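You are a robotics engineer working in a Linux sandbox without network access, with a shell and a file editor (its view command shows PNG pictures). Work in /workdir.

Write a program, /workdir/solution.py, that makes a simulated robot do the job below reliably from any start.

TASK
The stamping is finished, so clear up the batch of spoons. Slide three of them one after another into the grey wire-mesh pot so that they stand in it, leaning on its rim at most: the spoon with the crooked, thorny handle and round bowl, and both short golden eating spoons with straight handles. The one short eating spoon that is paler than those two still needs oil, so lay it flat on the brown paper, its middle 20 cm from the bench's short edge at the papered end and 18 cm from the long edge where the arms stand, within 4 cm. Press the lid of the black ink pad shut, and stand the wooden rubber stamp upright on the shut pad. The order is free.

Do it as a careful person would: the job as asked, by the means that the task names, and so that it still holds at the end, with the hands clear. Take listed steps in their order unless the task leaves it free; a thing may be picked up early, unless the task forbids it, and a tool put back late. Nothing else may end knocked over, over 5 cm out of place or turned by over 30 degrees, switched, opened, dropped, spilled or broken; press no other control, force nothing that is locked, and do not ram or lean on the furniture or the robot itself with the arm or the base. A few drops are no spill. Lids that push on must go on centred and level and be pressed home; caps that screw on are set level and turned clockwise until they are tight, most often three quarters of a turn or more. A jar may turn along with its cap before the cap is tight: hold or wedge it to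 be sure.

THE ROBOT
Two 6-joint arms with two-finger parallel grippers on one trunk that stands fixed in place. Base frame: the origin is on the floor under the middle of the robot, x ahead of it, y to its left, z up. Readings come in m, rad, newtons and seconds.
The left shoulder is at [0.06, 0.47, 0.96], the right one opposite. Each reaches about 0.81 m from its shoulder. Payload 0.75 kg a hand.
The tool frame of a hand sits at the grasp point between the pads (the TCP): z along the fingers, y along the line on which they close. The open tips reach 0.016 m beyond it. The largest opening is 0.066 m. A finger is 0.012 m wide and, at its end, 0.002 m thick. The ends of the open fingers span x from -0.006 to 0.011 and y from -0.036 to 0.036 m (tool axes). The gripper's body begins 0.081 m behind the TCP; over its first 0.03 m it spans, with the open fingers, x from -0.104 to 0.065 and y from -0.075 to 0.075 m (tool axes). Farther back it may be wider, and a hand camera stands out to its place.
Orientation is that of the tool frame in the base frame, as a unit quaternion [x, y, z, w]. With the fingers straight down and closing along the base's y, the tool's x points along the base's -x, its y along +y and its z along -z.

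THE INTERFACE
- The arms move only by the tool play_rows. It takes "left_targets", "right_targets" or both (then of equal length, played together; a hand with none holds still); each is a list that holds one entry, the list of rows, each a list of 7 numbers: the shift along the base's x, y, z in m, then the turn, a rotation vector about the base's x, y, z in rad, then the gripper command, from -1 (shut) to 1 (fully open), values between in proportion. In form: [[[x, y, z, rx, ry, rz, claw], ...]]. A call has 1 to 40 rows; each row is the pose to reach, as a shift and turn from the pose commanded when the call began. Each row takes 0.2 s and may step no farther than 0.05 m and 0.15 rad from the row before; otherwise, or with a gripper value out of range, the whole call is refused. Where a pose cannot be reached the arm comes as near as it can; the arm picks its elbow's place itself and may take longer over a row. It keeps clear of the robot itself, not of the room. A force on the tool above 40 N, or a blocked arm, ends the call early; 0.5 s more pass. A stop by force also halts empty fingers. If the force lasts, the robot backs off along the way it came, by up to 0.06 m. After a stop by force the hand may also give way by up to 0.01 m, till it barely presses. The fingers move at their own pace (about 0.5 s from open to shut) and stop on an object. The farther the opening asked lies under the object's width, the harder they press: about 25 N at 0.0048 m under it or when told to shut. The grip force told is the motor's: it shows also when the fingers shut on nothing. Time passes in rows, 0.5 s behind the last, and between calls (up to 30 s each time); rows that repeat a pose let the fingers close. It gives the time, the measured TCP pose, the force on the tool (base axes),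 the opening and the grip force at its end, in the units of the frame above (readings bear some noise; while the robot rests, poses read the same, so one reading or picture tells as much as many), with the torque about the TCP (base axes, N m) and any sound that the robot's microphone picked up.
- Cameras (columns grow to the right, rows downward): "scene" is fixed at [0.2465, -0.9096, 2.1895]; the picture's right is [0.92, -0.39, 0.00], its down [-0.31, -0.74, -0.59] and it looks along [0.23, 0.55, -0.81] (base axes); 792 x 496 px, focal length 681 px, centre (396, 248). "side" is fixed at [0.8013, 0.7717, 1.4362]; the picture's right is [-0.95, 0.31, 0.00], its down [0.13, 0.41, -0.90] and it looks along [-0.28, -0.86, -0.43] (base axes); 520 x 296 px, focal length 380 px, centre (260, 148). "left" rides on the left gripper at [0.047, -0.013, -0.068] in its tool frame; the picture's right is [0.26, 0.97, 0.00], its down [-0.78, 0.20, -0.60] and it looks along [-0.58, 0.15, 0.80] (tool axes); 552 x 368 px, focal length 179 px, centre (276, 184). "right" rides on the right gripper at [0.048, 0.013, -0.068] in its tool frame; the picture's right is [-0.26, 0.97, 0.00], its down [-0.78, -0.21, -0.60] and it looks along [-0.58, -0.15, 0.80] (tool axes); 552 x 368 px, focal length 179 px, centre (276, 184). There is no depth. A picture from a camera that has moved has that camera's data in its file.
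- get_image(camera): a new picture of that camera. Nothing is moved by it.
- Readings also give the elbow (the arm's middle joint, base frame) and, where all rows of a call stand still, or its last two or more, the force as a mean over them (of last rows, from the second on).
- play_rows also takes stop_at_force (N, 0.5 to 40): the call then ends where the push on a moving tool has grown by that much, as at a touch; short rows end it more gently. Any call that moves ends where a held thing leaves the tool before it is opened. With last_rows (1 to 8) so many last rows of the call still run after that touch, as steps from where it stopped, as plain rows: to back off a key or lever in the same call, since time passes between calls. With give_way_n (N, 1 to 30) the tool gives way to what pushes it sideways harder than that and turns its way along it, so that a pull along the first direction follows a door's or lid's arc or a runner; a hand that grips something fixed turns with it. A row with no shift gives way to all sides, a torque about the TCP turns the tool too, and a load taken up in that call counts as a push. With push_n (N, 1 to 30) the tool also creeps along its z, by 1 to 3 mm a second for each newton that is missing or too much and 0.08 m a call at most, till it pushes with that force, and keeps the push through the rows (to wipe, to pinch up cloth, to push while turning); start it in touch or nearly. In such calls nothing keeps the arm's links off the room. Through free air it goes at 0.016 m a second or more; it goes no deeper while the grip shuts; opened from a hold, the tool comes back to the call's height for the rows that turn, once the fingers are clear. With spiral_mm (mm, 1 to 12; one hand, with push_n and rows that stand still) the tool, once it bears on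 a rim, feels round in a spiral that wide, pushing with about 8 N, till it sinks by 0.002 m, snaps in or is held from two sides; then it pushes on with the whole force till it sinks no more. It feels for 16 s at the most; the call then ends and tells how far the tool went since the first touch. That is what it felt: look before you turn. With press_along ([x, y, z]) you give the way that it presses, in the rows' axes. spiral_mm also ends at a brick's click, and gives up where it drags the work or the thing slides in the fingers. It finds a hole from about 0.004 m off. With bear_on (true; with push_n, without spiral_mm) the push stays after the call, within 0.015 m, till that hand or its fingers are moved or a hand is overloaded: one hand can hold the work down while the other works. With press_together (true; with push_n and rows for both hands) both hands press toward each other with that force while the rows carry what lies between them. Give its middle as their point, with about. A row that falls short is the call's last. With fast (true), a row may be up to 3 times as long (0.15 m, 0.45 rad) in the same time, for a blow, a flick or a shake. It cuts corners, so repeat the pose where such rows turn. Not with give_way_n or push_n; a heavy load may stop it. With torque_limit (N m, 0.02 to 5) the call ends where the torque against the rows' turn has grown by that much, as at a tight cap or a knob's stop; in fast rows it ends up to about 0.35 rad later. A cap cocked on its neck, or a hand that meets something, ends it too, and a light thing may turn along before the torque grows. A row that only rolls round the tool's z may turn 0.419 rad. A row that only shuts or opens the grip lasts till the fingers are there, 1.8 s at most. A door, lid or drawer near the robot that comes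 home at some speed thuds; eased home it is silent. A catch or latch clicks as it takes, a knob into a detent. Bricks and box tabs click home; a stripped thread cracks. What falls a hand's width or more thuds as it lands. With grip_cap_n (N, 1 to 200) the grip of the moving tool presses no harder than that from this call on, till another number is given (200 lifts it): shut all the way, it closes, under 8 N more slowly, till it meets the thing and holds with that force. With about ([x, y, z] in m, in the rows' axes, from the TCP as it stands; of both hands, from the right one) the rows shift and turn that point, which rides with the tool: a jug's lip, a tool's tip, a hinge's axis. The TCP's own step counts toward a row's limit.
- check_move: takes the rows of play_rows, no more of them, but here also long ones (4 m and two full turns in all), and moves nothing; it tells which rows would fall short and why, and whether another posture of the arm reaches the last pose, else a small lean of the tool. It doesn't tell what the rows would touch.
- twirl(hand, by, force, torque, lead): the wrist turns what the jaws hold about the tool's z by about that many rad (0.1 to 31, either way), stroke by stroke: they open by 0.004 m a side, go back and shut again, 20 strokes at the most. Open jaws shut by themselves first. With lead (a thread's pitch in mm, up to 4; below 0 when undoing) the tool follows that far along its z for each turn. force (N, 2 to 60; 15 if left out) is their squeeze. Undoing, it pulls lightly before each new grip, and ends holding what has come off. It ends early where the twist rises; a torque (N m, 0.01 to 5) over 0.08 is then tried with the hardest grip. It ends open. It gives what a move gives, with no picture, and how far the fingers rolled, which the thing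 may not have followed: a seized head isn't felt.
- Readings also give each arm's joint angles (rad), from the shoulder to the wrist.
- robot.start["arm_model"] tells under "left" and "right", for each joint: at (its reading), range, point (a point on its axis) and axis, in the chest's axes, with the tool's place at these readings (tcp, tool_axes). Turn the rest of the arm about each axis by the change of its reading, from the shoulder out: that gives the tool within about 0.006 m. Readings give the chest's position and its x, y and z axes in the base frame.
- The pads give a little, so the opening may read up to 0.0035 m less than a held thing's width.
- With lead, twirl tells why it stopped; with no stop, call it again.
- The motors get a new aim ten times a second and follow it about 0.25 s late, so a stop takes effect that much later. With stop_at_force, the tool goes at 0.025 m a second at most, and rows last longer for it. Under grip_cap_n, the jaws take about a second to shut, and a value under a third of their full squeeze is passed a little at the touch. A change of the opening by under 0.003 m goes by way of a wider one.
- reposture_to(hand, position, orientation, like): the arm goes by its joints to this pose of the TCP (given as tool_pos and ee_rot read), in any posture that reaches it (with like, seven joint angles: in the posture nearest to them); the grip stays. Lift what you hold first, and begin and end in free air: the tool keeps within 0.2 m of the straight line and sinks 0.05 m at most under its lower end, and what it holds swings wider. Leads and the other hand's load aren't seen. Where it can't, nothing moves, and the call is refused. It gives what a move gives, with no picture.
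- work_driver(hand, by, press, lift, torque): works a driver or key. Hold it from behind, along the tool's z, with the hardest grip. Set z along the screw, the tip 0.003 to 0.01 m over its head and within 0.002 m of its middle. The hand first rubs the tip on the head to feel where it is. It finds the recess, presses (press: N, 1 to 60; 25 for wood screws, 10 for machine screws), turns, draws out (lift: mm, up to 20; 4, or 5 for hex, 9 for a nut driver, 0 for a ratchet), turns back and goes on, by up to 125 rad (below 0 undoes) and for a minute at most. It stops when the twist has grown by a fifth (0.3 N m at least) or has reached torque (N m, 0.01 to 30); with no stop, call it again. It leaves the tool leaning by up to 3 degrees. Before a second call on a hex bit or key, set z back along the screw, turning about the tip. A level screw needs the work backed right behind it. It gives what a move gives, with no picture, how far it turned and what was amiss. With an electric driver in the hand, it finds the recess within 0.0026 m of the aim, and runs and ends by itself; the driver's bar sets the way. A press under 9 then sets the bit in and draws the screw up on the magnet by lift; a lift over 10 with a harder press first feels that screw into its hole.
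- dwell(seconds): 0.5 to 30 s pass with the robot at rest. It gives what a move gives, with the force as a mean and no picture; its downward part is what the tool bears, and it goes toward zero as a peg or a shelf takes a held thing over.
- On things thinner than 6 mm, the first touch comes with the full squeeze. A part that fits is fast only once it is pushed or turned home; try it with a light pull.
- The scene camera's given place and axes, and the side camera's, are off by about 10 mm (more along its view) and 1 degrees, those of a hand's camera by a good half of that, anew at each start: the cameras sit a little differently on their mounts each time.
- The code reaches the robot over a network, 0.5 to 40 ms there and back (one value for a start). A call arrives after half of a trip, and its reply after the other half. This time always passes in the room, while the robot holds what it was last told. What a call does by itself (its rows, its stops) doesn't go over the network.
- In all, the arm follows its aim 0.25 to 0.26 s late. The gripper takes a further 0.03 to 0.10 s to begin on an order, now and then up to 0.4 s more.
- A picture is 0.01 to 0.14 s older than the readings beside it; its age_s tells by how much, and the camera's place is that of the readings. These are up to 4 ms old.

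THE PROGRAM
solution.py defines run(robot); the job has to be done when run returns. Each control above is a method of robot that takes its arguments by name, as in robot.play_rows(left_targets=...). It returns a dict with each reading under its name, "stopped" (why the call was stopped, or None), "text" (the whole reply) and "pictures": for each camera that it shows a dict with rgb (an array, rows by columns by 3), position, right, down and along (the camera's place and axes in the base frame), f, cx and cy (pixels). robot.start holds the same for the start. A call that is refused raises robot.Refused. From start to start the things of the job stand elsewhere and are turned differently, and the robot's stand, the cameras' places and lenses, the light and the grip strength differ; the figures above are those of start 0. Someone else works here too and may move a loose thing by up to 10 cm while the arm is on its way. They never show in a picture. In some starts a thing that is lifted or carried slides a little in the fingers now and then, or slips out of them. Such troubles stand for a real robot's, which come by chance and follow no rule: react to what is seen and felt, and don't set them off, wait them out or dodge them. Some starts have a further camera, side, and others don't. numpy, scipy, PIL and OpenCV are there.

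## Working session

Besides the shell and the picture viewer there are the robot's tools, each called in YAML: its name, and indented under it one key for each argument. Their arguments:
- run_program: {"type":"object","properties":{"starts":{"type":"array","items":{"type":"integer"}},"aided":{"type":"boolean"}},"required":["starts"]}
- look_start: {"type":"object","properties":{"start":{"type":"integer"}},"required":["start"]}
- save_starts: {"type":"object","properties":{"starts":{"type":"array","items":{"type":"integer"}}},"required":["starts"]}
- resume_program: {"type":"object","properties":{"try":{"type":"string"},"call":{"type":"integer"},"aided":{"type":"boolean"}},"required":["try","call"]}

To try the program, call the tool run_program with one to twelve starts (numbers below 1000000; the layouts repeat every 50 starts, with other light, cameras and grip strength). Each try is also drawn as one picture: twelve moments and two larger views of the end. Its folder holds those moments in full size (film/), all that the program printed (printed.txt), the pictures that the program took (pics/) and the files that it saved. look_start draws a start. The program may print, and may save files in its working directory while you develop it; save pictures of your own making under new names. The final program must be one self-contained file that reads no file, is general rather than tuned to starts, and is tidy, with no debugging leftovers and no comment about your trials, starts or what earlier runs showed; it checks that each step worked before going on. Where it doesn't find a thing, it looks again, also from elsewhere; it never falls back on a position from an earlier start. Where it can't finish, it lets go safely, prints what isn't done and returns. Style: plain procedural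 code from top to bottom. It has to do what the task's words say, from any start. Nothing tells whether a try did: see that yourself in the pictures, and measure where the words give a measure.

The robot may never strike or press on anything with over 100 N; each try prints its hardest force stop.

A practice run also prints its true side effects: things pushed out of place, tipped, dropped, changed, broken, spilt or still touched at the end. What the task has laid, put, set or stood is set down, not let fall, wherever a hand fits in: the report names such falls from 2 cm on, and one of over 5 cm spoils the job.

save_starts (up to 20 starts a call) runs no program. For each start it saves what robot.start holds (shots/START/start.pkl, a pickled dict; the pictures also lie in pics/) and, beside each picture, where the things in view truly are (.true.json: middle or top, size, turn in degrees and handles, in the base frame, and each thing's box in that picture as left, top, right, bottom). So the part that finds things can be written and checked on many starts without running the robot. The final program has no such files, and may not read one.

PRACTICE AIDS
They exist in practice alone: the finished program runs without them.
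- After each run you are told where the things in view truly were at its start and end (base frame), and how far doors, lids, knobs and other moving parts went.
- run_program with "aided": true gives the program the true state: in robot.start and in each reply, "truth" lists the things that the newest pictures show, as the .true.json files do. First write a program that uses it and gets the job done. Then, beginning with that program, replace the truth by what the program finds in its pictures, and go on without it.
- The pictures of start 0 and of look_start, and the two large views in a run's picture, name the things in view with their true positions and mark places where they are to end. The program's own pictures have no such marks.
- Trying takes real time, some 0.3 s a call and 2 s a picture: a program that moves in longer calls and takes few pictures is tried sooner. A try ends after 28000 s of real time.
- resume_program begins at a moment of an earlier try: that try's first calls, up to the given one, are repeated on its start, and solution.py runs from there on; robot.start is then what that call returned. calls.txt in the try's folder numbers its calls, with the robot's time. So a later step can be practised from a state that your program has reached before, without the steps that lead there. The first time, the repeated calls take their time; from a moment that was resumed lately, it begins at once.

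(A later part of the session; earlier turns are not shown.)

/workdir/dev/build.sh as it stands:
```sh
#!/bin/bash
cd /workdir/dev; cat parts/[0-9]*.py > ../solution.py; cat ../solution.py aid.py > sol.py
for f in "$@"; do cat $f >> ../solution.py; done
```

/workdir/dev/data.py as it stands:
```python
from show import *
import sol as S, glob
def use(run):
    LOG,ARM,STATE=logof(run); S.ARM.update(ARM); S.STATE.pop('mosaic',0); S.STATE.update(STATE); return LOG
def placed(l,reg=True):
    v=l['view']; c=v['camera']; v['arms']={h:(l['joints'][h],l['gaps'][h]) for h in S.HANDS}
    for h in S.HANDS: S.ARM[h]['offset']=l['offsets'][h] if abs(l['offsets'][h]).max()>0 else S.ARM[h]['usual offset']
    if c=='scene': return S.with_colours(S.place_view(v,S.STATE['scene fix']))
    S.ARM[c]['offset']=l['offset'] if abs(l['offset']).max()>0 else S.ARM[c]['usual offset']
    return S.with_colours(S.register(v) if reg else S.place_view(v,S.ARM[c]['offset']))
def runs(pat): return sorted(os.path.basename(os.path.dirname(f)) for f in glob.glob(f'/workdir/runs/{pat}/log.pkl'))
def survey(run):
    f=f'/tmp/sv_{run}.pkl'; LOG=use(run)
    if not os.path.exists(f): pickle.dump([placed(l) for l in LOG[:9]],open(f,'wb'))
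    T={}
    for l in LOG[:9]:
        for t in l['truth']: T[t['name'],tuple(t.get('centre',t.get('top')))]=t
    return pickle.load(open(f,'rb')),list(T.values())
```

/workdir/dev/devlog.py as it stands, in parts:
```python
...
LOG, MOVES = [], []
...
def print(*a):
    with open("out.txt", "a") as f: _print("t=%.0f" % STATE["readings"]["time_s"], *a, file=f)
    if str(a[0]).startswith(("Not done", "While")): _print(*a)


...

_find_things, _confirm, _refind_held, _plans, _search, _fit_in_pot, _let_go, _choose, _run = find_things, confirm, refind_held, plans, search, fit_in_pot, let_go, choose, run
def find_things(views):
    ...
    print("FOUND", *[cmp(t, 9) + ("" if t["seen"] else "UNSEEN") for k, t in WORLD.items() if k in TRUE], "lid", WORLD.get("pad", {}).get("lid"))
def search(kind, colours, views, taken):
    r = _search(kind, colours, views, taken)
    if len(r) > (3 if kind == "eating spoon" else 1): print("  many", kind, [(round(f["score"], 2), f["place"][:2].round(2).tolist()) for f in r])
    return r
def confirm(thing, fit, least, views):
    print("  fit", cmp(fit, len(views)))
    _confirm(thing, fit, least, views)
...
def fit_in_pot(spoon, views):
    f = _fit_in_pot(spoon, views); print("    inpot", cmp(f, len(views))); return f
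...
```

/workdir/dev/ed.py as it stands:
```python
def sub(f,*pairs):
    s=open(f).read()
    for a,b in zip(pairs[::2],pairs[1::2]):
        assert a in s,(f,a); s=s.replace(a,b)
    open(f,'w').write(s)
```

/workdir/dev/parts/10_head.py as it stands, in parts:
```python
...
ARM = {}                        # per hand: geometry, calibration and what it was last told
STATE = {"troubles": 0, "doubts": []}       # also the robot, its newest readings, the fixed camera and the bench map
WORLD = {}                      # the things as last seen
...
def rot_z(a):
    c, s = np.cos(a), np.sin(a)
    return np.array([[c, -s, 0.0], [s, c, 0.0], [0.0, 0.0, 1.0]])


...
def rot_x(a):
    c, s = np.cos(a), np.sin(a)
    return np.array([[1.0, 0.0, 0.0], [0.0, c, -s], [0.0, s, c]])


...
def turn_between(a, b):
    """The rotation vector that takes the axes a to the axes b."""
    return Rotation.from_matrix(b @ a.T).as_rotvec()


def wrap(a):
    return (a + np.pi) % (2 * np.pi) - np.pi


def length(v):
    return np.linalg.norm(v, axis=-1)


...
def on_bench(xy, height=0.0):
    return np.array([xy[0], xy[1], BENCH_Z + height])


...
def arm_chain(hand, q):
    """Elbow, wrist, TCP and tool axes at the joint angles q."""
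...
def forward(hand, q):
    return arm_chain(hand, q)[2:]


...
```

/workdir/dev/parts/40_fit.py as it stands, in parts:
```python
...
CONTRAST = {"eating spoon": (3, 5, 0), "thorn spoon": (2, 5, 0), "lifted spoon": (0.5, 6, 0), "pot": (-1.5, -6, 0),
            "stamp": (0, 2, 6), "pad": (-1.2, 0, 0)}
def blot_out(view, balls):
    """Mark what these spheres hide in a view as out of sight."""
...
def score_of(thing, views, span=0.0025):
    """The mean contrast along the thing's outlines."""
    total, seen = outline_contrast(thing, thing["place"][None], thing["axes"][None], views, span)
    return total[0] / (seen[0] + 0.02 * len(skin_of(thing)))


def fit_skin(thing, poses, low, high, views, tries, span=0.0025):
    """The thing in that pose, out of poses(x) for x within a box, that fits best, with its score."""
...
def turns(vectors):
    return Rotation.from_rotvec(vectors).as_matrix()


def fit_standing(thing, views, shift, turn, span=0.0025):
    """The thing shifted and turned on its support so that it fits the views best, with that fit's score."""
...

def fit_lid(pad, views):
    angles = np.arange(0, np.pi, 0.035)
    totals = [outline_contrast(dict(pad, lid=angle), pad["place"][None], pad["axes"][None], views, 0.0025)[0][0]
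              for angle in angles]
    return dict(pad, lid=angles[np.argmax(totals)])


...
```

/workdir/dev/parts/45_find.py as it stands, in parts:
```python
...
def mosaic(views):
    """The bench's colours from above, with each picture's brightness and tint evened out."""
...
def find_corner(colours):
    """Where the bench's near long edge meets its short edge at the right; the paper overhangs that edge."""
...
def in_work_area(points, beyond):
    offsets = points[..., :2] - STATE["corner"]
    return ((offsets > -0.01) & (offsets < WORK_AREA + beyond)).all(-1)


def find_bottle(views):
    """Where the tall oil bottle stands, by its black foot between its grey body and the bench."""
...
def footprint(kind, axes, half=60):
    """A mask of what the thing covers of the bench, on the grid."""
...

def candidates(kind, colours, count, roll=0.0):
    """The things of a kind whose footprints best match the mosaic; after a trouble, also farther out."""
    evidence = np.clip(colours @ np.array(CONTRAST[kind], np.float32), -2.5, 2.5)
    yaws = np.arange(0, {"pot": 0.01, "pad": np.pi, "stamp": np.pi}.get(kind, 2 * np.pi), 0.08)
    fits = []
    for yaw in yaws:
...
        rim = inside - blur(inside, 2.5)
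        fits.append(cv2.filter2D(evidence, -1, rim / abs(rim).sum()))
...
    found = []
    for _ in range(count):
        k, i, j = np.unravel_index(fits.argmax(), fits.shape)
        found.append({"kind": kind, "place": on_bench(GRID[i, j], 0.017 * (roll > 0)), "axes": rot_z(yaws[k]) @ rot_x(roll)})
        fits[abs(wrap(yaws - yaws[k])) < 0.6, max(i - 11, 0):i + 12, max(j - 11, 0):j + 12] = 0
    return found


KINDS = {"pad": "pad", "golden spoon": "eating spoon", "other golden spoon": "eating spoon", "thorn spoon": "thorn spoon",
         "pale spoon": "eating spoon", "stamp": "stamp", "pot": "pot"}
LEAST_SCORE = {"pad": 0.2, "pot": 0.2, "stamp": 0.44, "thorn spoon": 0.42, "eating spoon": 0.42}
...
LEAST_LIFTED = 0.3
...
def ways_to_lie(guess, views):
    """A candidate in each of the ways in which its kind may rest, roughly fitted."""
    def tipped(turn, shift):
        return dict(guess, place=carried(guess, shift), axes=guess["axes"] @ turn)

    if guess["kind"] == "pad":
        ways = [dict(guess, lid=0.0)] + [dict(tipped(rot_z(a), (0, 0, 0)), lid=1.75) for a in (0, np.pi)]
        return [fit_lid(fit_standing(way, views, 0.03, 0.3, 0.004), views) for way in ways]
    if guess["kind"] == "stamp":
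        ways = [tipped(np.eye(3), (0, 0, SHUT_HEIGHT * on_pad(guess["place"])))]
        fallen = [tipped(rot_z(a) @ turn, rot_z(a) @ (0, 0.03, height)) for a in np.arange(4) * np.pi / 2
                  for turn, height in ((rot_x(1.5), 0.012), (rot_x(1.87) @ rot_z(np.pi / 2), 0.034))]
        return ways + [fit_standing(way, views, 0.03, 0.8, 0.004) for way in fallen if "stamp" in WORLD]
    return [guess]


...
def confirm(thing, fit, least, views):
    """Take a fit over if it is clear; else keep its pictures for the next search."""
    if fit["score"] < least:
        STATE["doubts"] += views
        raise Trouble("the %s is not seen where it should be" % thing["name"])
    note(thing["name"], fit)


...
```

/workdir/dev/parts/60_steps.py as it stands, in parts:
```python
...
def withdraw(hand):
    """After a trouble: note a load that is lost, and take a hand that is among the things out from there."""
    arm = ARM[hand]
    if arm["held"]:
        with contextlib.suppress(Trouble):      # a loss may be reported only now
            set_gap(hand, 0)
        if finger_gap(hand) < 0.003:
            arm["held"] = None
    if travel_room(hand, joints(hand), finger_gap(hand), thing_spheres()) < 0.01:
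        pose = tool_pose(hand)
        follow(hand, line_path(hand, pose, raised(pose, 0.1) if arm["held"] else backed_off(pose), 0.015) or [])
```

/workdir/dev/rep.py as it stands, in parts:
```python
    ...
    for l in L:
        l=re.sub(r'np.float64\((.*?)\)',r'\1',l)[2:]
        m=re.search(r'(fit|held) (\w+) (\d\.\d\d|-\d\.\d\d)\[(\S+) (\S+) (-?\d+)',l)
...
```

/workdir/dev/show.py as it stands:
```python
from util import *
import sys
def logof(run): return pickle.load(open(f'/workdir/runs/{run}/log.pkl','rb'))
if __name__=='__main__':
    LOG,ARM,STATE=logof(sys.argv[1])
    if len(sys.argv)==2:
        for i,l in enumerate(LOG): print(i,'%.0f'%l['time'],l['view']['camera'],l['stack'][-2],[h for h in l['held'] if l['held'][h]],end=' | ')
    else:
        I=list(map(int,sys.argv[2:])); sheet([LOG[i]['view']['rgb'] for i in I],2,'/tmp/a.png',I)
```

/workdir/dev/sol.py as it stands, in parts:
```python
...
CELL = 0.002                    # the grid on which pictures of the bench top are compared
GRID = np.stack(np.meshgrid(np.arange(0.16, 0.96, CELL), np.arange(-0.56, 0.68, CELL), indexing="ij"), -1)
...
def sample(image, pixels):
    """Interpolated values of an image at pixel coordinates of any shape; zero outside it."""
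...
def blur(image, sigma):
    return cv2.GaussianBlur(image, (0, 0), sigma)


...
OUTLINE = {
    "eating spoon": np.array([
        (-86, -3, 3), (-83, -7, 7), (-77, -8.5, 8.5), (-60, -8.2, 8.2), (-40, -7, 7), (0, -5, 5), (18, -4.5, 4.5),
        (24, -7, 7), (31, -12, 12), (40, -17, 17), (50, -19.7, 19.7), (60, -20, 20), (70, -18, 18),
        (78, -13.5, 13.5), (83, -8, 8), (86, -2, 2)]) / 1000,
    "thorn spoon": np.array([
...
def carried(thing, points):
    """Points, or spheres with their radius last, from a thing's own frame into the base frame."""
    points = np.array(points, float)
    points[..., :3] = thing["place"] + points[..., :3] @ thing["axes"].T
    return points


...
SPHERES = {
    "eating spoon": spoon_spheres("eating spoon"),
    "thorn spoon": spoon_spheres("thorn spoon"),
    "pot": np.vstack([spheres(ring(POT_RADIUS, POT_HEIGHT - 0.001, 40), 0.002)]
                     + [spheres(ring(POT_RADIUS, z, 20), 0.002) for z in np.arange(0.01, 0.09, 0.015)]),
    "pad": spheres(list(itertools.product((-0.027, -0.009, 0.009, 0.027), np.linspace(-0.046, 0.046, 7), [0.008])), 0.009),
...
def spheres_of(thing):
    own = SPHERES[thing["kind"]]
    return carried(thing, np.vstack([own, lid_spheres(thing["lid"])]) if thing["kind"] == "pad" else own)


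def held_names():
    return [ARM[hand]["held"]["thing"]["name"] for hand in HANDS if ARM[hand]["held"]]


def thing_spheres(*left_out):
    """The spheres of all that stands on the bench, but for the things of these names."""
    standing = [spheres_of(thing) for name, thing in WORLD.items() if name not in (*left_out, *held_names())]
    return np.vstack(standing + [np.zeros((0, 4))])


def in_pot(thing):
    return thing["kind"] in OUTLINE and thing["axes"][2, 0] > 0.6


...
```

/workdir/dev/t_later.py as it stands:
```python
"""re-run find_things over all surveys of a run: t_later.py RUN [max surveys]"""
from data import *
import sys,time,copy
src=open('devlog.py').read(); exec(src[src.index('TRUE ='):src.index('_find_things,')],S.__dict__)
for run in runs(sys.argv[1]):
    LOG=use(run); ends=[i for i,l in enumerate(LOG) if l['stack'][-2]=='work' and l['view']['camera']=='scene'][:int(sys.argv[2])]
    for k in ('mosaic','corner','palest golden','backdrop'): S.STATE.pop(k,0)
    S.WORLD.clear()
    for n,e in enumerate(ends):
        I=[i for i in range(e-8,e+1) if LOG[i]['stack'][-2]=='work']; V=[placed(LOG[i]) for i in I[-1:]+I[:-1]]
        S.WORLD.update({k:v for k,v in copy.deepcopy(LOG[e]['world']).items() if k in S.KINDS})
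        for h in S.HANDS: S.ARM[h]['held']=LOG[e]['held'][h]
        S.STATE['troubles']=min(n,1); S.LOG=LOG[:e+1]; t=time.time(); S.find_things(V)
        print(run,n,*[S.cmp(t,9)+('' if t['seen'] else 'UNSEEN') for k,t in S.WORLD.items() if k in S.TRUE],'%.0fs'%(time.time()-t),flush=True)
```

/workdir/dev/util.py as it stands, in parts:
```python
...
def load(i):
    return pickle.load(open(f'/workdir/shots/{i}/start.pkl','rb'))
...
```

View /tmp/a.png

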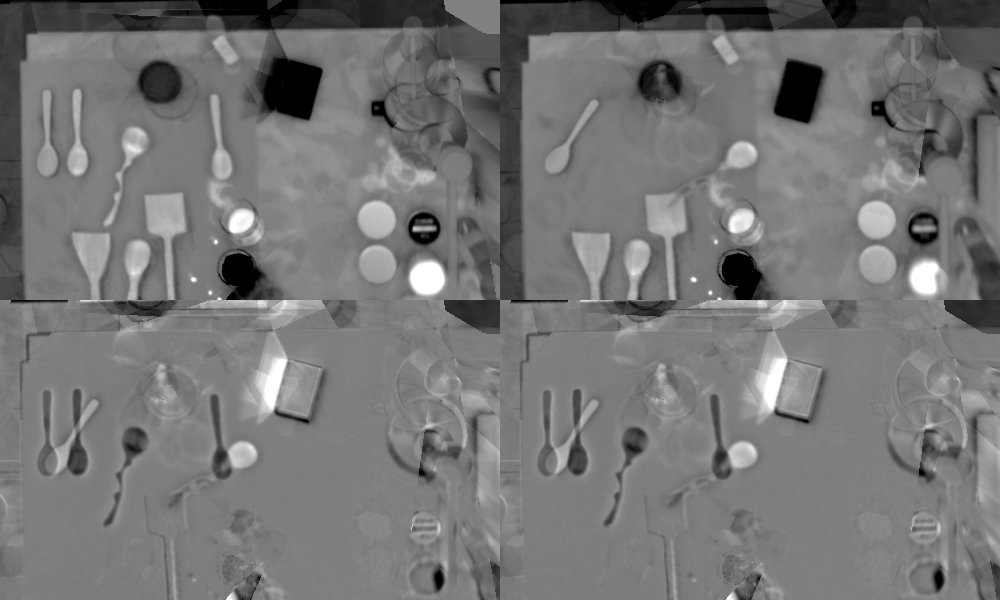

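```bash
cd /workdir/dev; cat > /tmp/e.py <<'E'
from ed import sub
s=open('parts/45_find.py').read()
a=s.index('def candidates('); b=s.index('KINDS = ')
s=s[:a]+'''def candidates(kind, evidence, count, roll):
    """The things of a kind whose footprints best match the evidence; after a trouble, also farther out."""
    yaws = np.arange(0, {"pot": 0.01, "pad": np.pi, "stamp": np.pi}.get(kind, 2 * np.pi), 0.08)
    fits = []
    for yaw in yaws:
        inside = footprint(kind, rot_z(yaw) @ rot_x(roll)).astype(np.float32)
        rim = inside - blur(inside, 2.5)
        fits.append(cv2.filter2D(np.clip(evidence, -2.5, 2.5), -1, rim / abs(rim).sum()))
    fits = np.array(fits) * in_work_area(GRID, 0.12 * (STATE["troubles"] > 0))
    found = []
    for _ in range(count):
        k, i, j = np.unravel_index(fits.argmax(), fits.shape)
        found.append({"kind": kind, "place": on_bench(GRID[i, j], 0.019 * (roll > 0)), "axes": rot_z(yaws[k]) @ rot_x(roll)})
        fits[abs(wrap(yaws - yaws[k])) < 0.6, max(i - 11, 0):i + 12, max(j - 11, 0):j + 12] = 0
    return found


'''+s[b:]
a=s.index('def search('); b=s.index('def confirm(')
s=s[:a]+'''def search(kind, colours, views):
    """Fits for the things of a kind that lie or stand in the work area. One seen before must differ from the backdrop."""
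    evidence, before = (image @ np.array(CONTRAST[kind], np.float32) for image in (colours, STATE["mosaic"]))
    guesses = candidates(kind, evidence, {"eating spoon": 12, "pad": 3, "stamp": 3}.get(kind, 6), 0)
    if "backdrop" not in STATE:
        return [fit_standing(way, views, 0.012, 0.12) for guess in guesses for way in ways_to_lie(guess, views)]
    change = np.maximum(np.minimum(evidence - before, evidence - blur(evidence, 12)), 0)
    for roll in (0, np.pi) if kind == "thorn spoon" else (0,):
        guesses += candidates(kind, change, 6 if kind in OUTLINE else 2, roll)
    fits = [fit_standing(way, views, 0.012, 0.12) for guess in guesses for way in ways_to_lie(guess, views)]
    fits = [fit for fit in fits if score_of(fit, STATE["backdrop"]) < 0.6 * fit["score"] and fit["score"] > 0.18]
    return [fit_propped(fit, views) if kind in OUTLINE and fit["score"] < 0.55 else fit for fit in fits]


def distinct(fits, taken):
    """The fits that are good enough and share no place with a clearer one or with the things taken."""
    found = []
    for fit in sorted(fits, key=lambda fit: -fit["score"]):
        own = spheres_of(fit)[:, :3]
        own = own[own[:, 2] < own[:, 2].min() + 0.012]
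        shared = [(cdist(own, spheres_of(other)[:, :3]).min(1) < 0.012).mean() for other in found + taken]
        if fit["score"] > LEAST_SCORE[fit["kind"]] and max(shared, default=0) < 0.4:
            found.append(fit)
    return found


def yellowness(spoon, colours):
    points = carried(spoon, SPHERES[spoon["kind"]])
    return np.median(sample(colours, (points[:, 1::-1] - GRID[0, 0, ::-1]) / CELL + 0.5)[:, 1])


def may_be(name, fit, colours):
    """Whether a fit has the colour of the thing of that name."""
    if KINDS[name] != "eating spoon":
        return True
    return "golden from" in STATE and ("golden" in name) == (yellowness(fit, colours) > STATE["golden from"])


def note(name, fit):
    WORLD.setdefault(name, {}).update(fit, name=name, seen=True)


def seen(*names):
    return all(name in WORLD and WORLD[name]["seen"] for name in names)


def find_kind(kind, colours, views):
    """Find the things of a kind where they were, else anywhere on the bench, else in the pot."""
    names = [name for name in KINDS if KINDS[name] == kind and name not in held_names()]
    potted = [name for name in names if seen(name) and in_pot(WORLD[name])]
    fits = []
    for thing in [WORLD[name] for name in names if name in WORLD]:
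        fit = fit_in_pot(thing, views) if in_pot(thing) else fit_standing(thing, views, 0.02, 0.2)
        fit = fit_lid(fit, views) if kind == "pad" else fit
        if thing["seen"] and fit["score"] > 1.15 * (LEAST_LIFTED if in_pot(thing) else LEAST_SCORE[kind]):
            note(thing["name"], fit)
            names.remove(thing["name"])
        else:
            fits += [] if in_pot(thing) else [dict(fit, score=fit["score"] + 0.05)]
            thing["seen"] = False
    if not names:
        return

    later = list(KINDS)[list(KINDS).index(names[0]):] if kind not in OUTLINE else []
    taken = [thing for name, thing in WORLD.items() if seen(name) and name not in later + held_names()]
    found = distinct(fits + search(kind, colours, views), taken)
    if kind == "eating spoon" and "golden from" not in STATE and len(found) >= 3:
        STATE["golden from"] = np.mean(sorted(yellowness(fit, colours) for fit in found[:3])[:2])
    for name in sorted(names, key=lambda name: name in potted):
        fitting = [k for k, fit in enumerate(found) if may_be(name, fit, colours)]
        if fitting and (name not in potted or found[fitting[0]]["score"] > 0.55):
            note(name, found.pop(fitting[0]))
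        elif kind in OUTLINE and name in WORLD and name != "pale spoon" and seen("pot"):
            fit = fit_in_pot(WORLD[name], views)
            if fit["score"] > LEAST_LIFTED or name in potted:
                note(name, fit if fit["score"] > LEAST_LIFTED else {})


def find_things(views):
    """Find all things anew. Those not found count as unseen, but are still steered clear of."""
    colours = mosaic(views)
    if "mosaic" not in STATE:
        STATE["mosaic"], STATE["corner"] = colours, find_corner(colours)
        note("clutter", {"kind": "clutter", "place": on_bench(STATE["corner"]), "axes": np.eye(3)})
        note("bottle", {"kind": "bottle", "place": find_bottle(views), "axes": np.eye(3)})
    for kind in dict.fromkeys(KINDS.values()):
        find_kind(kind, colours, views)
    if "backdrop" not in STATE and seen(*KINDS):
        STATE["backdrop"] = [blot_out(view, thing_spheres("bottle", "clutter") + (0, 0, 0, 0.015)) for view in views]


'''+s[b:]
open('parts/45_find.py','w').write(s)
sub('parts/45_find.py','''KINDS = {"pad": "pad", "golden spoon": "eating spoon", "other golden spoon": "eating spoon", "thorn spoon": "thorn spoon",
         "pale spoon": "eating spoon", "stamp": "stamp", "pot": "pot"}''','''KINDS = {"pad": "pad", "pot": "pot", "stamp": "stamp", "thorn spoon": "thorn spoon", "golden spoon": "eating spoon",
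         "other golden spoon": "eating spoon", "pale spoon": "eating spoon"}''',
'''        STATE["doubts"] += views
''','''        STATE["doubts"] += views
        thing["seen"] = False
''',
'''    later = list(KINDS)[list(KINDS).index(names[0]):] if kind not in OUTLINE else []
    taken = [thing for name, thing in WORLD.items() if seen(name) and name not in later + held_names()]
    found = distinct(fits + search(kind, colours, views), taken)
''','''    checked = list(KINDS)[:list(KINDS).index(names[0])] + [name for name in KINDS if KINDS[name] == kind] + ["bottle"]
    taken = [WORLD[name] for name in checked if seen(name) and name not in held_names()]
    found = distinct(fits + search(kind, colours, views), taken)
''','for way in fallen if "stamp" in WORLD]','for way in fallen if STATE["troubles"]]')
sub('parts/40_fit.py','''def fit_lid(pad, views):''','''def fit_propped(spoon, views):
    """A lying spoon that may rest on something with one end."""
    def poses(x):
        return spoon["place"] + x[:, :3], turns(x[:, 3:] @ spoon["axes"].T) @ spoon["axes"]

    box = np.array([0.006, 0.006, 0.012, 0.3, 0.15, 0.06])
    return fit_skin(spoon, poses, box * (-1, -1, -0.2, -1, -1, -1), box, views, 300)


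def fit_lid(pad, views):''','''    return dict(pad, lid=angles[np.argmax(totals)])
''','''    fit = dict(pad, lid=angles[np.argmax(totals)])
    return dict(fit, score=score_of(fit, views))
''')
sub('parts/60_steps.py','''            arm["held"] = None
    if travel''','''            arm["held"]["thing"]["seen"] = False
            arm["held"] = None
    if travel''')
sub('devlog.py','''def search(kind, colours, views, taken):
    r = _search(kind, colours, views, taken)
    if len(r) > (3 if kind == "eating spoon" else 1): print("  many", kind, [(round(f["score"], 2), f["place"][:2].round(2).tolist()) for f in r])
    return r''','''def distinct(fits, taken):
    r = _search(fits, taken)
    if "backdrop" in STATE or r and len(r) > (3 if r[0]["kind"] == "eating spoon" else 1): print("  many", [(f["kind"][:4], round(float(f["score"]), 2), f["place"][:2].round(2).tolist()) for f in r[:4]])
    return r''','plans, search, fit_in_pot','plans, distinct, fit_in_pot')
sub('t_later.py',"'palest golden'","'golden from'","        S.WORLD.update({k:v for k,v in copy.deepcopy(LOG[e]['world']).items() if k in S.KINDS})\n","        S.WORLD.update({k:v for k,v in copy.deepcopy(LOG[e]['world']).items() if k in S.KINDS and not (k=='thorn spoon' and n>1 and not S.in_pot(v))})\n")
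sub('t_find.py',"'palest golden'","'golden from','backdrop'")
E
python3 - < /tmp/e.py; ./build.sh devlog.py; export OMP_NUM_THREADS=1 OPENBLAS_NUM_THREADS=1; (python3 t_later.py 014_start8 3;  python3 t_later.py 015_start40 4) > /tmp/o1 2>&1 & python3 t_later.py 015_start7 4; python3 t_later.py 015_start28 3; wait; cat /tmp/o1
```

```text
015_start7 0 pad 0.57[-3 2 0] pot 0.39[1 3 0] stam 0.64[-1 2 0] thor 0.61[2 6 0] gold 0.81[4 3 0] othe 0.73[0 5 0] pale 0.74[6 3 0] 44s
015_start7 1 pad 0.46[-3 3 0] pot 0.35[0 4 0] stam 0.62[-1 3 0] thor 0.69[4 -170 -2 t0/179]UNSEEN gold 0.58[2 3 1 t100/76] othe 0.65[0 2 0 t53/55] pale 0.73[5 3 0] 48s
015_start7 2 pad 0.47[-4 2 0] pot 0.37[0 3 0] stam 0.65[-2 2 0] thor 0.55[-1 5 2 t176/179] gold 0.67[2 4 2 t76/76] othe 0.64[1 1 1 t54/55] pale 0.75[4 3 0] 71s
015_start7 3 pad 0.48[-4 2 0] pot 0.38[0 3 0] stam 0.64[-1 3 0] thor 0.55[-1 5 2 t176/179] gold 0.66[2 4 1 t76/76] othe 0.64[1 1 1 t54/55] pale 0.71[4 3 0] 13s
015_start28 0 pad 0.37[-1 -4 0] pot 0.42[-1 -4 0] stam 0.64[-1 -4 0] thor 0.61[-1 -4 0] gold 0.79[-1 -6 0] othe 0.63[-1 -3 0 t0/1] pale 0.73[-1 -6 0] 46s
015_start28 1 pad 0.47[0 -4 0] pot 0.38[-1 -5 0] stam 0.68[-0 -4 0] thor 0.61[-1 -4 0] gold 0.79[-1 -6 0] othe 0.63[-1 -3 0 t0/1] pale 0.73[-1 -7 0] 41s
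015_start28 2 pad 0.46[0 -4 0] pot 0.38[-1 -4 0] stam 0.59[-0 -3 0] thor 0.58[-3 -3 0] gold 0.66[-1 -5 2 t63/64] othe 0.62[0 -5 1 t57/57] pale 0.76[-2 -6 0] 44s
014_start8 0 pad 0.47[-2 2 0] pot 0.38[-1 1 0] stam 0.58[-1 1 0] thor 0.63[-0 4 0] gold 0.81[1 1 0] othe 0.58[-1 2 0 t0/1] pale 0.79[2 2 0] 48s
014_start8 1 pad 0.48[-1 -0 0] pot 0.27[-2 2 -0] stam 0.59[-1 1 0] thor 0.65[1 0 -1 t82/85] gold 0.60[-3 3 -0 t65/68] othe 0.56[-0 1 -1 t57/56] pale 0.73[-0 2 0] 30s
014_start8 2 pad 0.43[-1 1 0] pot 0.28[-2 1 0] stam 0.55[-1 2 0] thor 0.66[-2 1 1 t83/85] gold 0.62[-1 3 -1 t66/68] othe 0.65[-1 1 1 t53/56] pale 0.61[-0 1 0] 20s
015_start40 0 pad 0.54[-1 5 0] pot 0.46[2 5 0] stam 0.69[0 3 0] thor 0.62[4 4 0] gold 0.76[5 5 0] othe 0.67[3 6 0] pale 0.76[8 5 0] 46s
015_start40 1 pad 0.45[-0 3 0] pot 0.44[2 5 0] stam 0.76[0 4 0] thor 0.58[5 3 0] gold 0.77[5 5 0] othe 0.54[3 5 -1 t121/55] pale 0.77[8 5 0] 11s
015_start40 2 pad 0.47[-2 5 0] pot 0.43[2 4 0] stam 0.65[-0 2 0] thor 0.58[4 4 0] gold 0.58[2 4 0 t65/64] othe 0.56[3 6 -0 t122/56] pale 0.76[8 5 0] 13s
015_start40 3 pad 0.38[-2 5 0] pot 0.43[2 5 0] stam 0.61[-1 4 0] thor 0.57[2 5 3 t66/67] gold 0.31[15 -5 23 t108/66] othe 0.57[3 6 0 t55/56] pale 0.65[5 5 0] 38s
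```

```bash
cd /workdir/dev; cat > /tmp/e.py <<'E'
from data import *
import copy,cv2
LOG=use('015_start7'); ends=[i for i,l in enumerate(LOG) if l['stack'][-2]=='work' and l['view']['camera']=='scene'][:4]
VV=[[placed(LOG[i]) for i in [e]+[i for i in range(e-8,e) if LOG[i]['stack'][-2]=='work']] for e in ends]
S.STATE['troubles']=1; S.STATE.pop('mosaic'); S.STATE['mosaic']=S.mosaic(VV[0]); ims=[]
for V in VV[1:]:
    m=S.mosaic(V); e,b=(x@np.array([2,5,0],np.float32) for x in (m,S.STATE['mosaic']))
    ch=np.maximum(np.minimum(e-b,e-S.blur(e,12)),0); ims.append(np.uint8(np.clip(ch*120,0,255))[60:360,100:600])
    for ev in (ch,np.minimum(ch,.6)):
        c=S.candidates('thorn spoon',ev,12,np.pi)
        print([(np.round(x['place'][:2],2).tolist(),round(np.degrees(np.arctan2(*x['axes'][1::-1,0])))) for x in c[:8]])
cv2.imwrite('/tmp/a.png',np.hstack(ims[:2]))
E
python3 - < /tmp/e.py | sed 's/np.float64//g'
```

```text
[([0.52, 0.16], -25), ([0.66, 0.16], -149), ([0.67, 0.13], -177), ([0.63, 0.19], -122), ([0.81, 0.49], -62), ([0.66, 0.09], 156), ([0.63, 0.06], 119), ([0.59, 0.05], 92)]
[([0.52, 0.16], -25), ([0.64, 0.18], -135), ([0.67, 0.13], -177), ([0.63, 0.06], 119), ([0.59, 0.05], 92), ([0.62, 0.19], -112), ([0.66, 0.09], 151), ([0.56, 0.06], 64)]
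[([0.52, 0.16], -25), ([0.66, 0.16], -149), ([0.63, 0.19], -122), ([0.67, 0.12], 174), ([0.67, 0.14], -167), ([0.63, 0.06], 119), ([0.66, 0.09], 151), ([0.55, 0.06], 55)]
[([0.52, 0.16], -25), ([0.53, -0.21], -30), ([0.43, -0.15], 147), ([0.64, 0.18], -135), ([0.63, 0.06], 119), ([0.66, 0.14], -167), ([0.54, 0.06], 55), ([0.66, 0.11], 170)]
[([0.52, 0.16], -25), ([0.67, 0.12], 174), ([0.66, 0.16], -149), ([0.63, 0.19], -122), ([0.67, 0.14], -167), ([0.66, 0.09], 151), ([0.63, 0.06], 119), ([0.59, 0.05], 92)]
[([0.52, 0.16], -25), ([0.55, -0.21], -30), ([0.67, 0.12], 174), ([0.64, 0.18], -135), ([0.53, -0.2], 151), ([0.63, 0.06], 119), ([0.58, -0.23], -30), ([0.66, 0.15], -163)]
```

View /tmp/a.png

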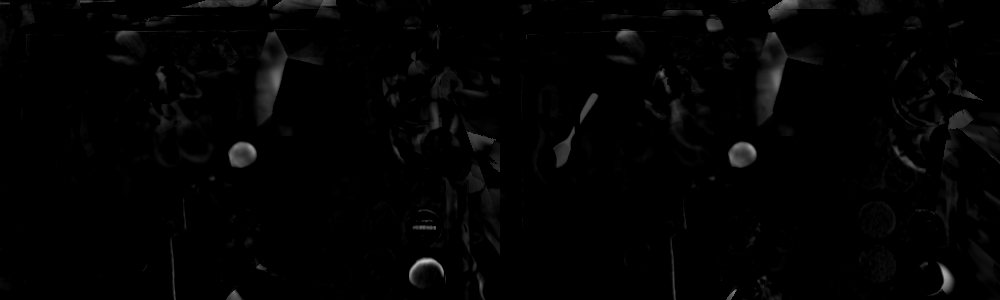

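```bash
cd /workdir/dev; cat > /tmp/e.py <<'E'
from ed import sub
sub('parts/45_find.py','np.maximum(np.minimum(evidence - before, evidence - blur(evidence, 12)), 0)','np.clip(np.minimum(evidence - before, evidence - blur(evidence, 12)), 0, 0.7)','6 if kind in OUTLINE else 2','14 if kind in OUTLINE else 2')
E
python3 - < /tmp/e.py; ./build.sh devlog.py
```

```text
(no output)
```

run_program:
  starts: [46,48,14,15]
  aided: true

```text
start 46: the program ran to its end; ended at 540 s after 234 calls; force stops 0; side effects: none; picture: runs/023_start46/film.png
truly, at the start (base frame, m): round thorn spoon middle [0.631, -0.12, 0.889], turned 162.0 degrees; brush pot top [0.454, -0.077, 0.884], turned -164.0 degrees; finished eating spoon middle [0.508, 0.087, 0.886], turned 103.0 degrees; finished eating spoon middle [0.54, -0.209, 0.886], turned 0.0 degrees; sanded eating spoon middle [0.574, -0.275, 0.886], turned -172.0 degrees; papered oiling area top [0.78, -0.07, 0.88], turned 90.0 degrees; ink pad lid middle [0.561, 0.222, 0.924], turned to 100.5 degrees (shut 0.0, open 180.0); rubber stamp middle [0.401, 0.188, 0.919], turned 22.0 degrees; ink pad middle [0.572, 0.27, 0.887], turned 167.0 degrees; oil pump middle [0.524, 0.45, 1.074], slid to -0.0 (shut 0.0, open 0.013); brush pot middle [0.454, -0.077, 0.929], turned -164.0 degrees; oil jar middle [0.737, 0.125, 0.912], turned 52.0 degrees; oil jar lid middle [0.725, 0.385, 0.885], turned 90.0 degrees
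truly, at the end (base frame, m): round thorn spoon middle [0.466, -0.079, 0.983], turned -24.0 degrees; brush pot top [0.455, -0.079, 0.884], turned -164.0 degrees; finished eating spoon middle [0.468, -0.1, 0.966], turned -19.0 degrees; finished eating spoon middle [0.47, -0.081, 0.958], turned 6.0 degrees; sanded eating spoon middle [0.536, -0.129, 0.886], turned -102.0 degrees; papered oiling area top [0.78, -0.07, 0.88], turned 90.0 degrees; ink pad lid middle [0.573, 0.269, 0.895], turned to -0.0 degrees (shut 0.0, open 180.0); rubber stamp middle [0.573, 0.272, 0.936], turned 49.0 degrees; ink pad middle [0.573, 0.27, 0.887], turned 167.0 degrees; oil pump middle [0.524, 0.45, 1.074], slid to -0.0 (shut 0.0, open 0.013); warming plate plug middle [0.415, 0.71, 0.975], turned 90.0 degrees
truly, parts that move: ink pad lid turns from 0 (shut) to 180 (open) degrees: 100.5 at the start, -0 to 100.5 on the way, -0 at the end; oil pump slides from 0 (shut) to 13 (open) mm: -0 at the start, -0 to -0 on the way, -0 at the end

start 48: the program ran to its end; ended at 499 s after 234 calls; force stops 0; side effects: none; picture: runs/023_start48/film.png
truly, at the start (base frame, m): round thorn spoon middle [0.631, -0.07, 0.889], turned 162.0 degrees; brush pot top [0.421, -0.006, 0.884], turned -135.0 degrees; finished eating spoon middle [0.563, 0.126, 0.886], turned 60.0 degrees; finished eating spoon middle [0.54, -0.159, 0.886], turned 0.0 degrees; sanded eating spoon middle [0.54, -0.219, 0.886], turned 0.0 degrees; papered oiling area top [0.78, -0.02, 0.88], turned 90.0 degrees; ink pad lid middle [0.393, 0.294, 0.924], turned to 100.5 degrees (shut 0.0, open 180.0); rubber stamp middle [0.398, 0.192, 0.919], turned 174.0 degrees; ink pad middle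 [0.427, 0.33, 0.887], turned 137.0 degrees; brush pot middle [0.421, -0.006, 0.929], turned -135.0 degrees; oil pump middle [0.524, 0.5, 1.074], slid to -0.0 (shut 0.0, open 0.013)
truly, at the end (base frame, m): round thorn spoon middle [0.454, -0.031, 0.975], turned 4.0 degrees; brush pot top [0.423, -0.01, 0.884], turned -134.0 degrees; finished eating spoon middle [0.437, -0.008, 0.958], turned 13.0 degrees; finished eating spoon middle [0.429, 0.008, 0.963], turned 12.0 degrees; sanded eating spoon middle [0.531, -0.074, 0.886], turned 82.0 degrees; papered oiling area top [0.78, -0.02, 0.88], turned 90.0 degrees; ink pad lid middle [0.43, 0.33, 0.895], turned to -0.0 degrees (shut 0.0, open 180.0); rubber stamp middle [0.43, 0.329, 0.936], turned -168.0 degrees; ink pad middle [0.43, 0.33, 0.887], turned 137.0 degrees; oil pump middle [0.524, 0.5, 1.074], slid to -0.0 (shut 0.0, open 0.013)
truly, parts that move: ink pad lid turns from 0 (shut) to 180 (open) degrees: 100.5 at the start, -0 to 100.5 on the way, -0 at the end; oil pump slides from 0 (shut) to 13 (open) mm: -0 at the start, -0 to -0 on the way, -0 at the end

start 14: the program ran to its end; ended at 442 s after 204 calls; force stops 0; side effects: none; picture: runs/023_start14/film.png
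truly, at the start (base frame, m): round thorn spoon middle [0.581, -0.12, 0.889], turned 162.0 degrees; brush pot top [0.449, 0.008, 0.884], turned 22.0 degrees; finished eating spoon middle [0.49, 0.11, 0.886], turned 0.0 degrees; finished eating spoon middle [0.49, -0.21, 0.886], turned 0.0 degrees; sanded eating spoon middle [0.544, -0.276, 0.886], turned 176.0 degrees; papered oiling area top [0.73, -0.07, 0.88], turned 90.0 degrees; ink pad lid middle [0.436, 0.269, 0.924], turned to 100.5 degrees (shut 0.0, open 180.0); rubber stamp middle [0.344, 0.161, 0.919], turned -13.0 degrees; ink pad middle [0.472, 0.235, 0.887], turned 47.0 degrees; brush pot middle [0.449, 0.008, 0.929], turned 22.0 degrees; oil pump middle [0.475, 0.45, 1.074], slid to -0.0 (shut 0.0, open 0.013)
truly, at the end (base frame, m): round thorn spoon middle [0.479, -0.012, 0.971], turned -5.0 degrees; brush pot top [0.449, 0.01, 0.884], turned 24.0 degrees; finished eating spoon middle [0.464, 0.014, 0.958], turned 4.0 degrees; finished eating spoon middle [0.46, 0.032, 0.966], turned 41.0 degrees; sanded eating spoon middle [0.471, -0.11, 0.886], turned -148.0 degrees; papered oiling area top [0.73, -0.07, 0.88], turned 90.0 degrees; ink pad lid middle [0.475, 0.232, 0.895], turned to -0.0 degrees (shut 0.0, open 180.0); rubber stamp middle [0.476, 0.23, 0.936], turned -10.0 degrees; ink pad middle [0.475, 0.232, 0.887], turned 47.0 degrees; oil pump middle [0.475, 0.45, 1.074], slid to -0.0 (shut 0.0, open 0.013)
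truly, parts that move: ink pad lid turns from 0 (shut) to 180 (open) degrees: 100.5 at the start, -0 to 100.5 on the way, -0 at the end; oil pump slides from 0 (shut) to 13 (open) mm: -0 at the start, -0 to -0 on the way, -0 at the end

start 15: the program ran to its end; ended at 757 s after 317 calls; force stops 0; side effects: none; picture: runs/023_start15/film.png
truly, at the start (base frame, m): round thorn spoon middle [0.581, -0.07, 0.889], turned 162.0 degrees; brush pot top [0.372, -0.023, 0.884], turned -54.0 degrees; finished eating spoon middle [0.473, 0.127, 0.886], turned -133.0 degrees; finished eating spoon middle [0.49, -0.159, 0.886], turned 0.0 degrees; sanded eating spoon middle [0.49, -0.219, 0.886], turned 0.0 degrees; papered oiling area top [0.73, -0.02, 0.88], turned 90.0 degrees; ink pad lid middle [0.427, 0.279, 0.924], turned to 100.5 degrees (shut 0.0, open 180.0); rubber stamp middle [0.341, 0.18, 0.919], turned -95.0 degrees; ink pad middle [0.397, 0.318, 0.887], turned -143.0 degrees; brush pot middle [0.372, -0.023, 0.929], turned -54.0 degrees; oil pump middle [0.474, 0.5, 1.074], slid to -0.0 (shut 0.0, open 0.013); oil jar middle [0.687, 0.175, 0.912], turned 52.0 degrees; oil jar lid middle [0.675, 0.435, 0.885], turned 90.0 degrees
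truly, at the end (base frame, m): round thorn spoon middle [0.42, -0.044, 0.967], turned -38.0 degrees; brush pot top [0.393, -0.026, 0.884], turned -56.0 degrees; finished eating spoon middle [0.377, -0.017, 0.959], turned 124.0 degrees; finished eating spoon middle [0.407, -0.014, 0.959], turned 4.0 degrees; sanded eating spoon middle [0.487, -0.079, 0.886], turned -78.0 degrees; papered oiling area top [0.73, -0.02, 0.88], turned 90.0 degrees; ink pad lid middle [0.397, 0.318, 0.895], turned to -0.0 degrees (shut 0.0, open 180.0); rubber stamp middle [0.397, 0.32, 0.936], turned -74.0 degrees; ink pad middle [0.397, 0.318, 0.887], turned -143.0 degrees; oil pump middle [0.474, 0.5, 1.074], slid to -0.0 (shut 0.0, open 0.013)
truly, parts that move: ink pad lid turns from 0 (shut) to 180 (open) degrees: 100.5 at the start, -0 to 100.5 on the way, -0 at the end; oil pump slides from 0 (shut) to 13 (open) mm: -0 at the start, -0 to -0 on the way, -0 at the end
```

```bash
cd /workdir/dev; python3 rep.py '023*'; cat > /tmp/e.py <<'E'
from data import *
import collections
D=collections.defaultdict(list)
for run in runs('023*'):
    for t,h,miss,sag,st,gap,tr in pickle.load(open(f'/workdir/runs/{run}/moves.pkl','rb')): D[st[-2]+'/'+st[-1]].append(1000*miss)
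for k,v in D.items(): v=np.array(v); print(k,len(v),'mean',np.round(v.mean(0),1),'p90 %.1f max %.1f'%(np.percentile(S.length(v),90),S.length(v).max()))
E
python3 - < /tmp/e.py
```

```text
023_start14 50 many [('pot', 0.43, [0.45, 0.01]), ('pot', 0.24, [0.63, 0.45])]
023_start15 228 Looking again: the left arm was stopped: stopped in row 4 (left hand): the held thing left the tool; the commanded pose is now the measured one | 282 many [] | 282 PLAN thorn spoon right aside room 19 [ 0.42 0.56 -0.12 0.1 -0. ] | 341 PLAN thorn spoon right room 2 [ 0.95 0.41 -0.09] | 341 PLAN thorn spoon right aside room 26 [ 0.16 0.34 -0.01 0. 0.02] | 422 held thor 0.60[4 -2 0 t86/86] [0.67 0.6 ] moved 3 mm 24 deg gap 8 | 494 PLAN pale spoon right room -4 [-0.73 0.13 0.05] | 494 PLAN pale spoon right aside room 31 [-0.81 -0.01 0. -0. 0.02] | 547 PLAN pale spoon right room 5 [-0.3 0.3 -0.1] | 547 PLAN pale spoon right aside room 31 [-0.39 -0.01 0. 0. 0.02] | 586 PLAN pale spoon right room 5 [-0.2 0.3 -0.1] | 586 PLAN pale spoon right aside room 31 [-0.39 -0.01 0. 0. 0.02] | 679 PLAN pale spoon right room 5 [-0.07 0.3 -0.1 ]
023_start46 233 PLAN thorn spoon right room -25 [ 0.13 0.53 -0.3 ] | 233 PLAN thorn spoon right aside room 19 [ 0.73 0.58 -0.18 0.15 -0. ] | 540 many []
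023_start48 96 PLAN other golden spoon right room -1000 [ 0.27 -0.16 -0.09] | 96 PLAN other golden spoon left aside room 19 [ 0.22 0.57 -0.12 0.35 0.01] | 264 PLAN thorn spoon right room -1000 [ 0.27 -0.16 -0.28] | 264 PLAN thorn spoon right aside room 15 [ 0.2 0.68 -0.17 0.16 -0. ] | 358 fit thor 0.64[-6 12 3 t84/77]
move_to/travel 161 mean [-0.1  0.2  1.7] p90 14.8 max 19.1
approach/travel 32 mean [-0.6 -1.  -7.2] p90 14.7 max 16.7
shut_lid/glide 16 mean [ 0.1 -0.2  2.5] p90 9.3 max 10.7
begin_next/shut_lid 4 mean [-0.4 -0.2  4.7] p90 5.5 max 5.7
lower/glide 139 mean [-0.6 -0.2 -0. ] p90 5.3 max 10.4
pick_up/glide 28 mean [ 2.   0.2 -1.6] p90 7.5 max 10.7
line_up/travel 17 mean [ 1.4  0.8 -1.2] p90 8.5 max 12.3
line_up/glide 17 mean [ 0.6  0.7 -1.2] p90 3.8 max 4.9
slide_into_pot/glide 71 mean [-1.  -0.8  1.2] p90 6.3 max 10.1
lay_down/travel 12 mean [-0.8  0.4  2.3] p90 6.7 max 13.8
lay_down/glide 12 mean [ 3.1  1.  -0.1] p90 4.8 max 6.6
stand_on_pad/glide 8 mean [ 1.5 -0.9  1.5] p90 3.7 max 3.7
```

```bash
cd /workdir/dev; grep -v inpot ../runs/023_start15/out.txt | sed -n 12,22p | cut -c1-200; cat > /tmp/e.py <<'E'
from data import *
X=[];Y=[];G=[]
for g,run in enumerate(runs('023*')):
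    LOG=use(run); M={(round(m[0],1),m[1]):m for m in pickle.load(open(f'/workdir/runs/{run}/moves.pkl','rb'))}; T=sorted(M)
    for l in LOG:
        h=l['view']['camera']
        if h=='scene': continue
        c=[k for k in T if k[1]==h and k[0]<=l['time']+.05]
        if not c or l['time']-c[-1][0]>0.4: continue
        X.append(l['joints'][h]); Y.append(M[c[-1]][3]); G.append(2*g+(h=='left'))
        X[-1]=(h,X[-1])
print(len(X)); G=np.array(G); Y=np.array(Y)
def J(h,q):
    p,a=S.forward(h,q); return np.array([np.r_[S.forward(h,q+1e-5*e)[0]-p,S.turn_between(a,S.forward(h,q+1e-5*e)[1])]/1e-5 for e in np.eye(6)]).T
rows=[]
for (h,q),g in zip(X,G):
    j=J(h,q); e,w,p,a=S.arm_chain(h,q); sh=S.ARM[h]['shoulder']; r=lambda v: S.length((v-sh)[:2])*np.sign((v-sh)[:2]@(w-sh)[:2])
    up=lambda k,pt: np.cross(j[3:,k],pt)[2]
    F=[j[:,1],j[:,1]*r(w),j[:,1]*r(e),j[:,2],j[:,2]*(r(w)-r(e)),j[:,4]*up(4,a[:,2]),j[:,3]*up(3,a[:,2]),j[:,1]*(r(p)-r(w)),j[:,2]*(r(p)-r(w))]
    C=np.zeros((6,6*8)); C[:,6*g:6*g+6]=np.eye(6); rows.append(np.c_[np.array(F).T,C])
A=np.array(rows); Wt=np.array([1,1,1,.2,.2,.2])
for use_ in ([],[0,3],[1,4],[0,1,3,4],[1,4,5,6],list(range(9))):
    idx=use_+list(range(9,57)); a=(A[:,:,idx]*Wt[:,None]).reshape(-1,len(idx)); x=np.linalg.lstsq(a,(Y*Wt).ravel(),rcond=None)[0]
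    res=Y-A[:,:,idx]@x; print(use_,np.round(x[:len(use_)],3),'rms',np.round(1000*res.std(0),1))
E
python3 - < /tmp/e.py
```

```text
t=162 PLAN other golden spoon left  room 12 [0.11 0.23 0.04]
t=188   fit othe 0.78[7 -0 0]
t=216   held othe 0.55[4 -2 -8 t80/81] [0.52 0.55] moved 5 mm 5 deg gap 21
t=216   fit pot 0.42[1 -1 0]
t=224   fit pot 0.42[4 -4 0] stays
t=228 Looking again: the left arm was stopped: stopped in row 4 (left hand): the held thing left the tool; the commanded pose is now the measured one
t=282   many []
t=282 FOUND pad 0.48[7 0 0] pot 0.30[4 -4 0] stam 0.60[6 -1 0 t0/1] thor 0.55[5 -0 0] gold 0.63[4 -0 -1 t54/56] othe 0.47[8 -0 5 t91/96] pale 0.70[3 -0 0] lid 0.0
t=282 PLAN thorn spoon right  room 6 [ 0.97  0.52 -0.3 ]
t=282 PLAN thorn spoon right aside room 19 [ 0.42  0.56 -0.12  0.1  -0.  ]
t=316   fit thor 0.65[4 0 0]
160
[] [] rms [ 2.4  2.   3.5 12.7 15.8  8.1]
[0, 3] [-0.027 -0.004] rms [ 1.3  1.2  2.6 12.7 14.4  8.1]
[1, 4] [-0.04  -0.039] rms [ 1.3  1.2  2.4 12.4 14.5  8.1]
[0, 1, 3, 4] [-0.01  -0.026  0.027 -0.117] rms [ 1.3  1.2  2.4 12.2 14.6  8.1]
[1, 4, 5, 6] [-0.038 -0.051  0.003  0.014] rms [ 1.3  1.2  2.4 11.7 14.3  7.6]
[0, 1, 2, 3, 4, 5, 6, 7, 8] [ 0.017 -0.11   0.082 -0.016  0.01   0.003  0.014 -0.011  0.011] rms [ 1.2  1.2  2.4 11.7 14.3  7.6]
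```

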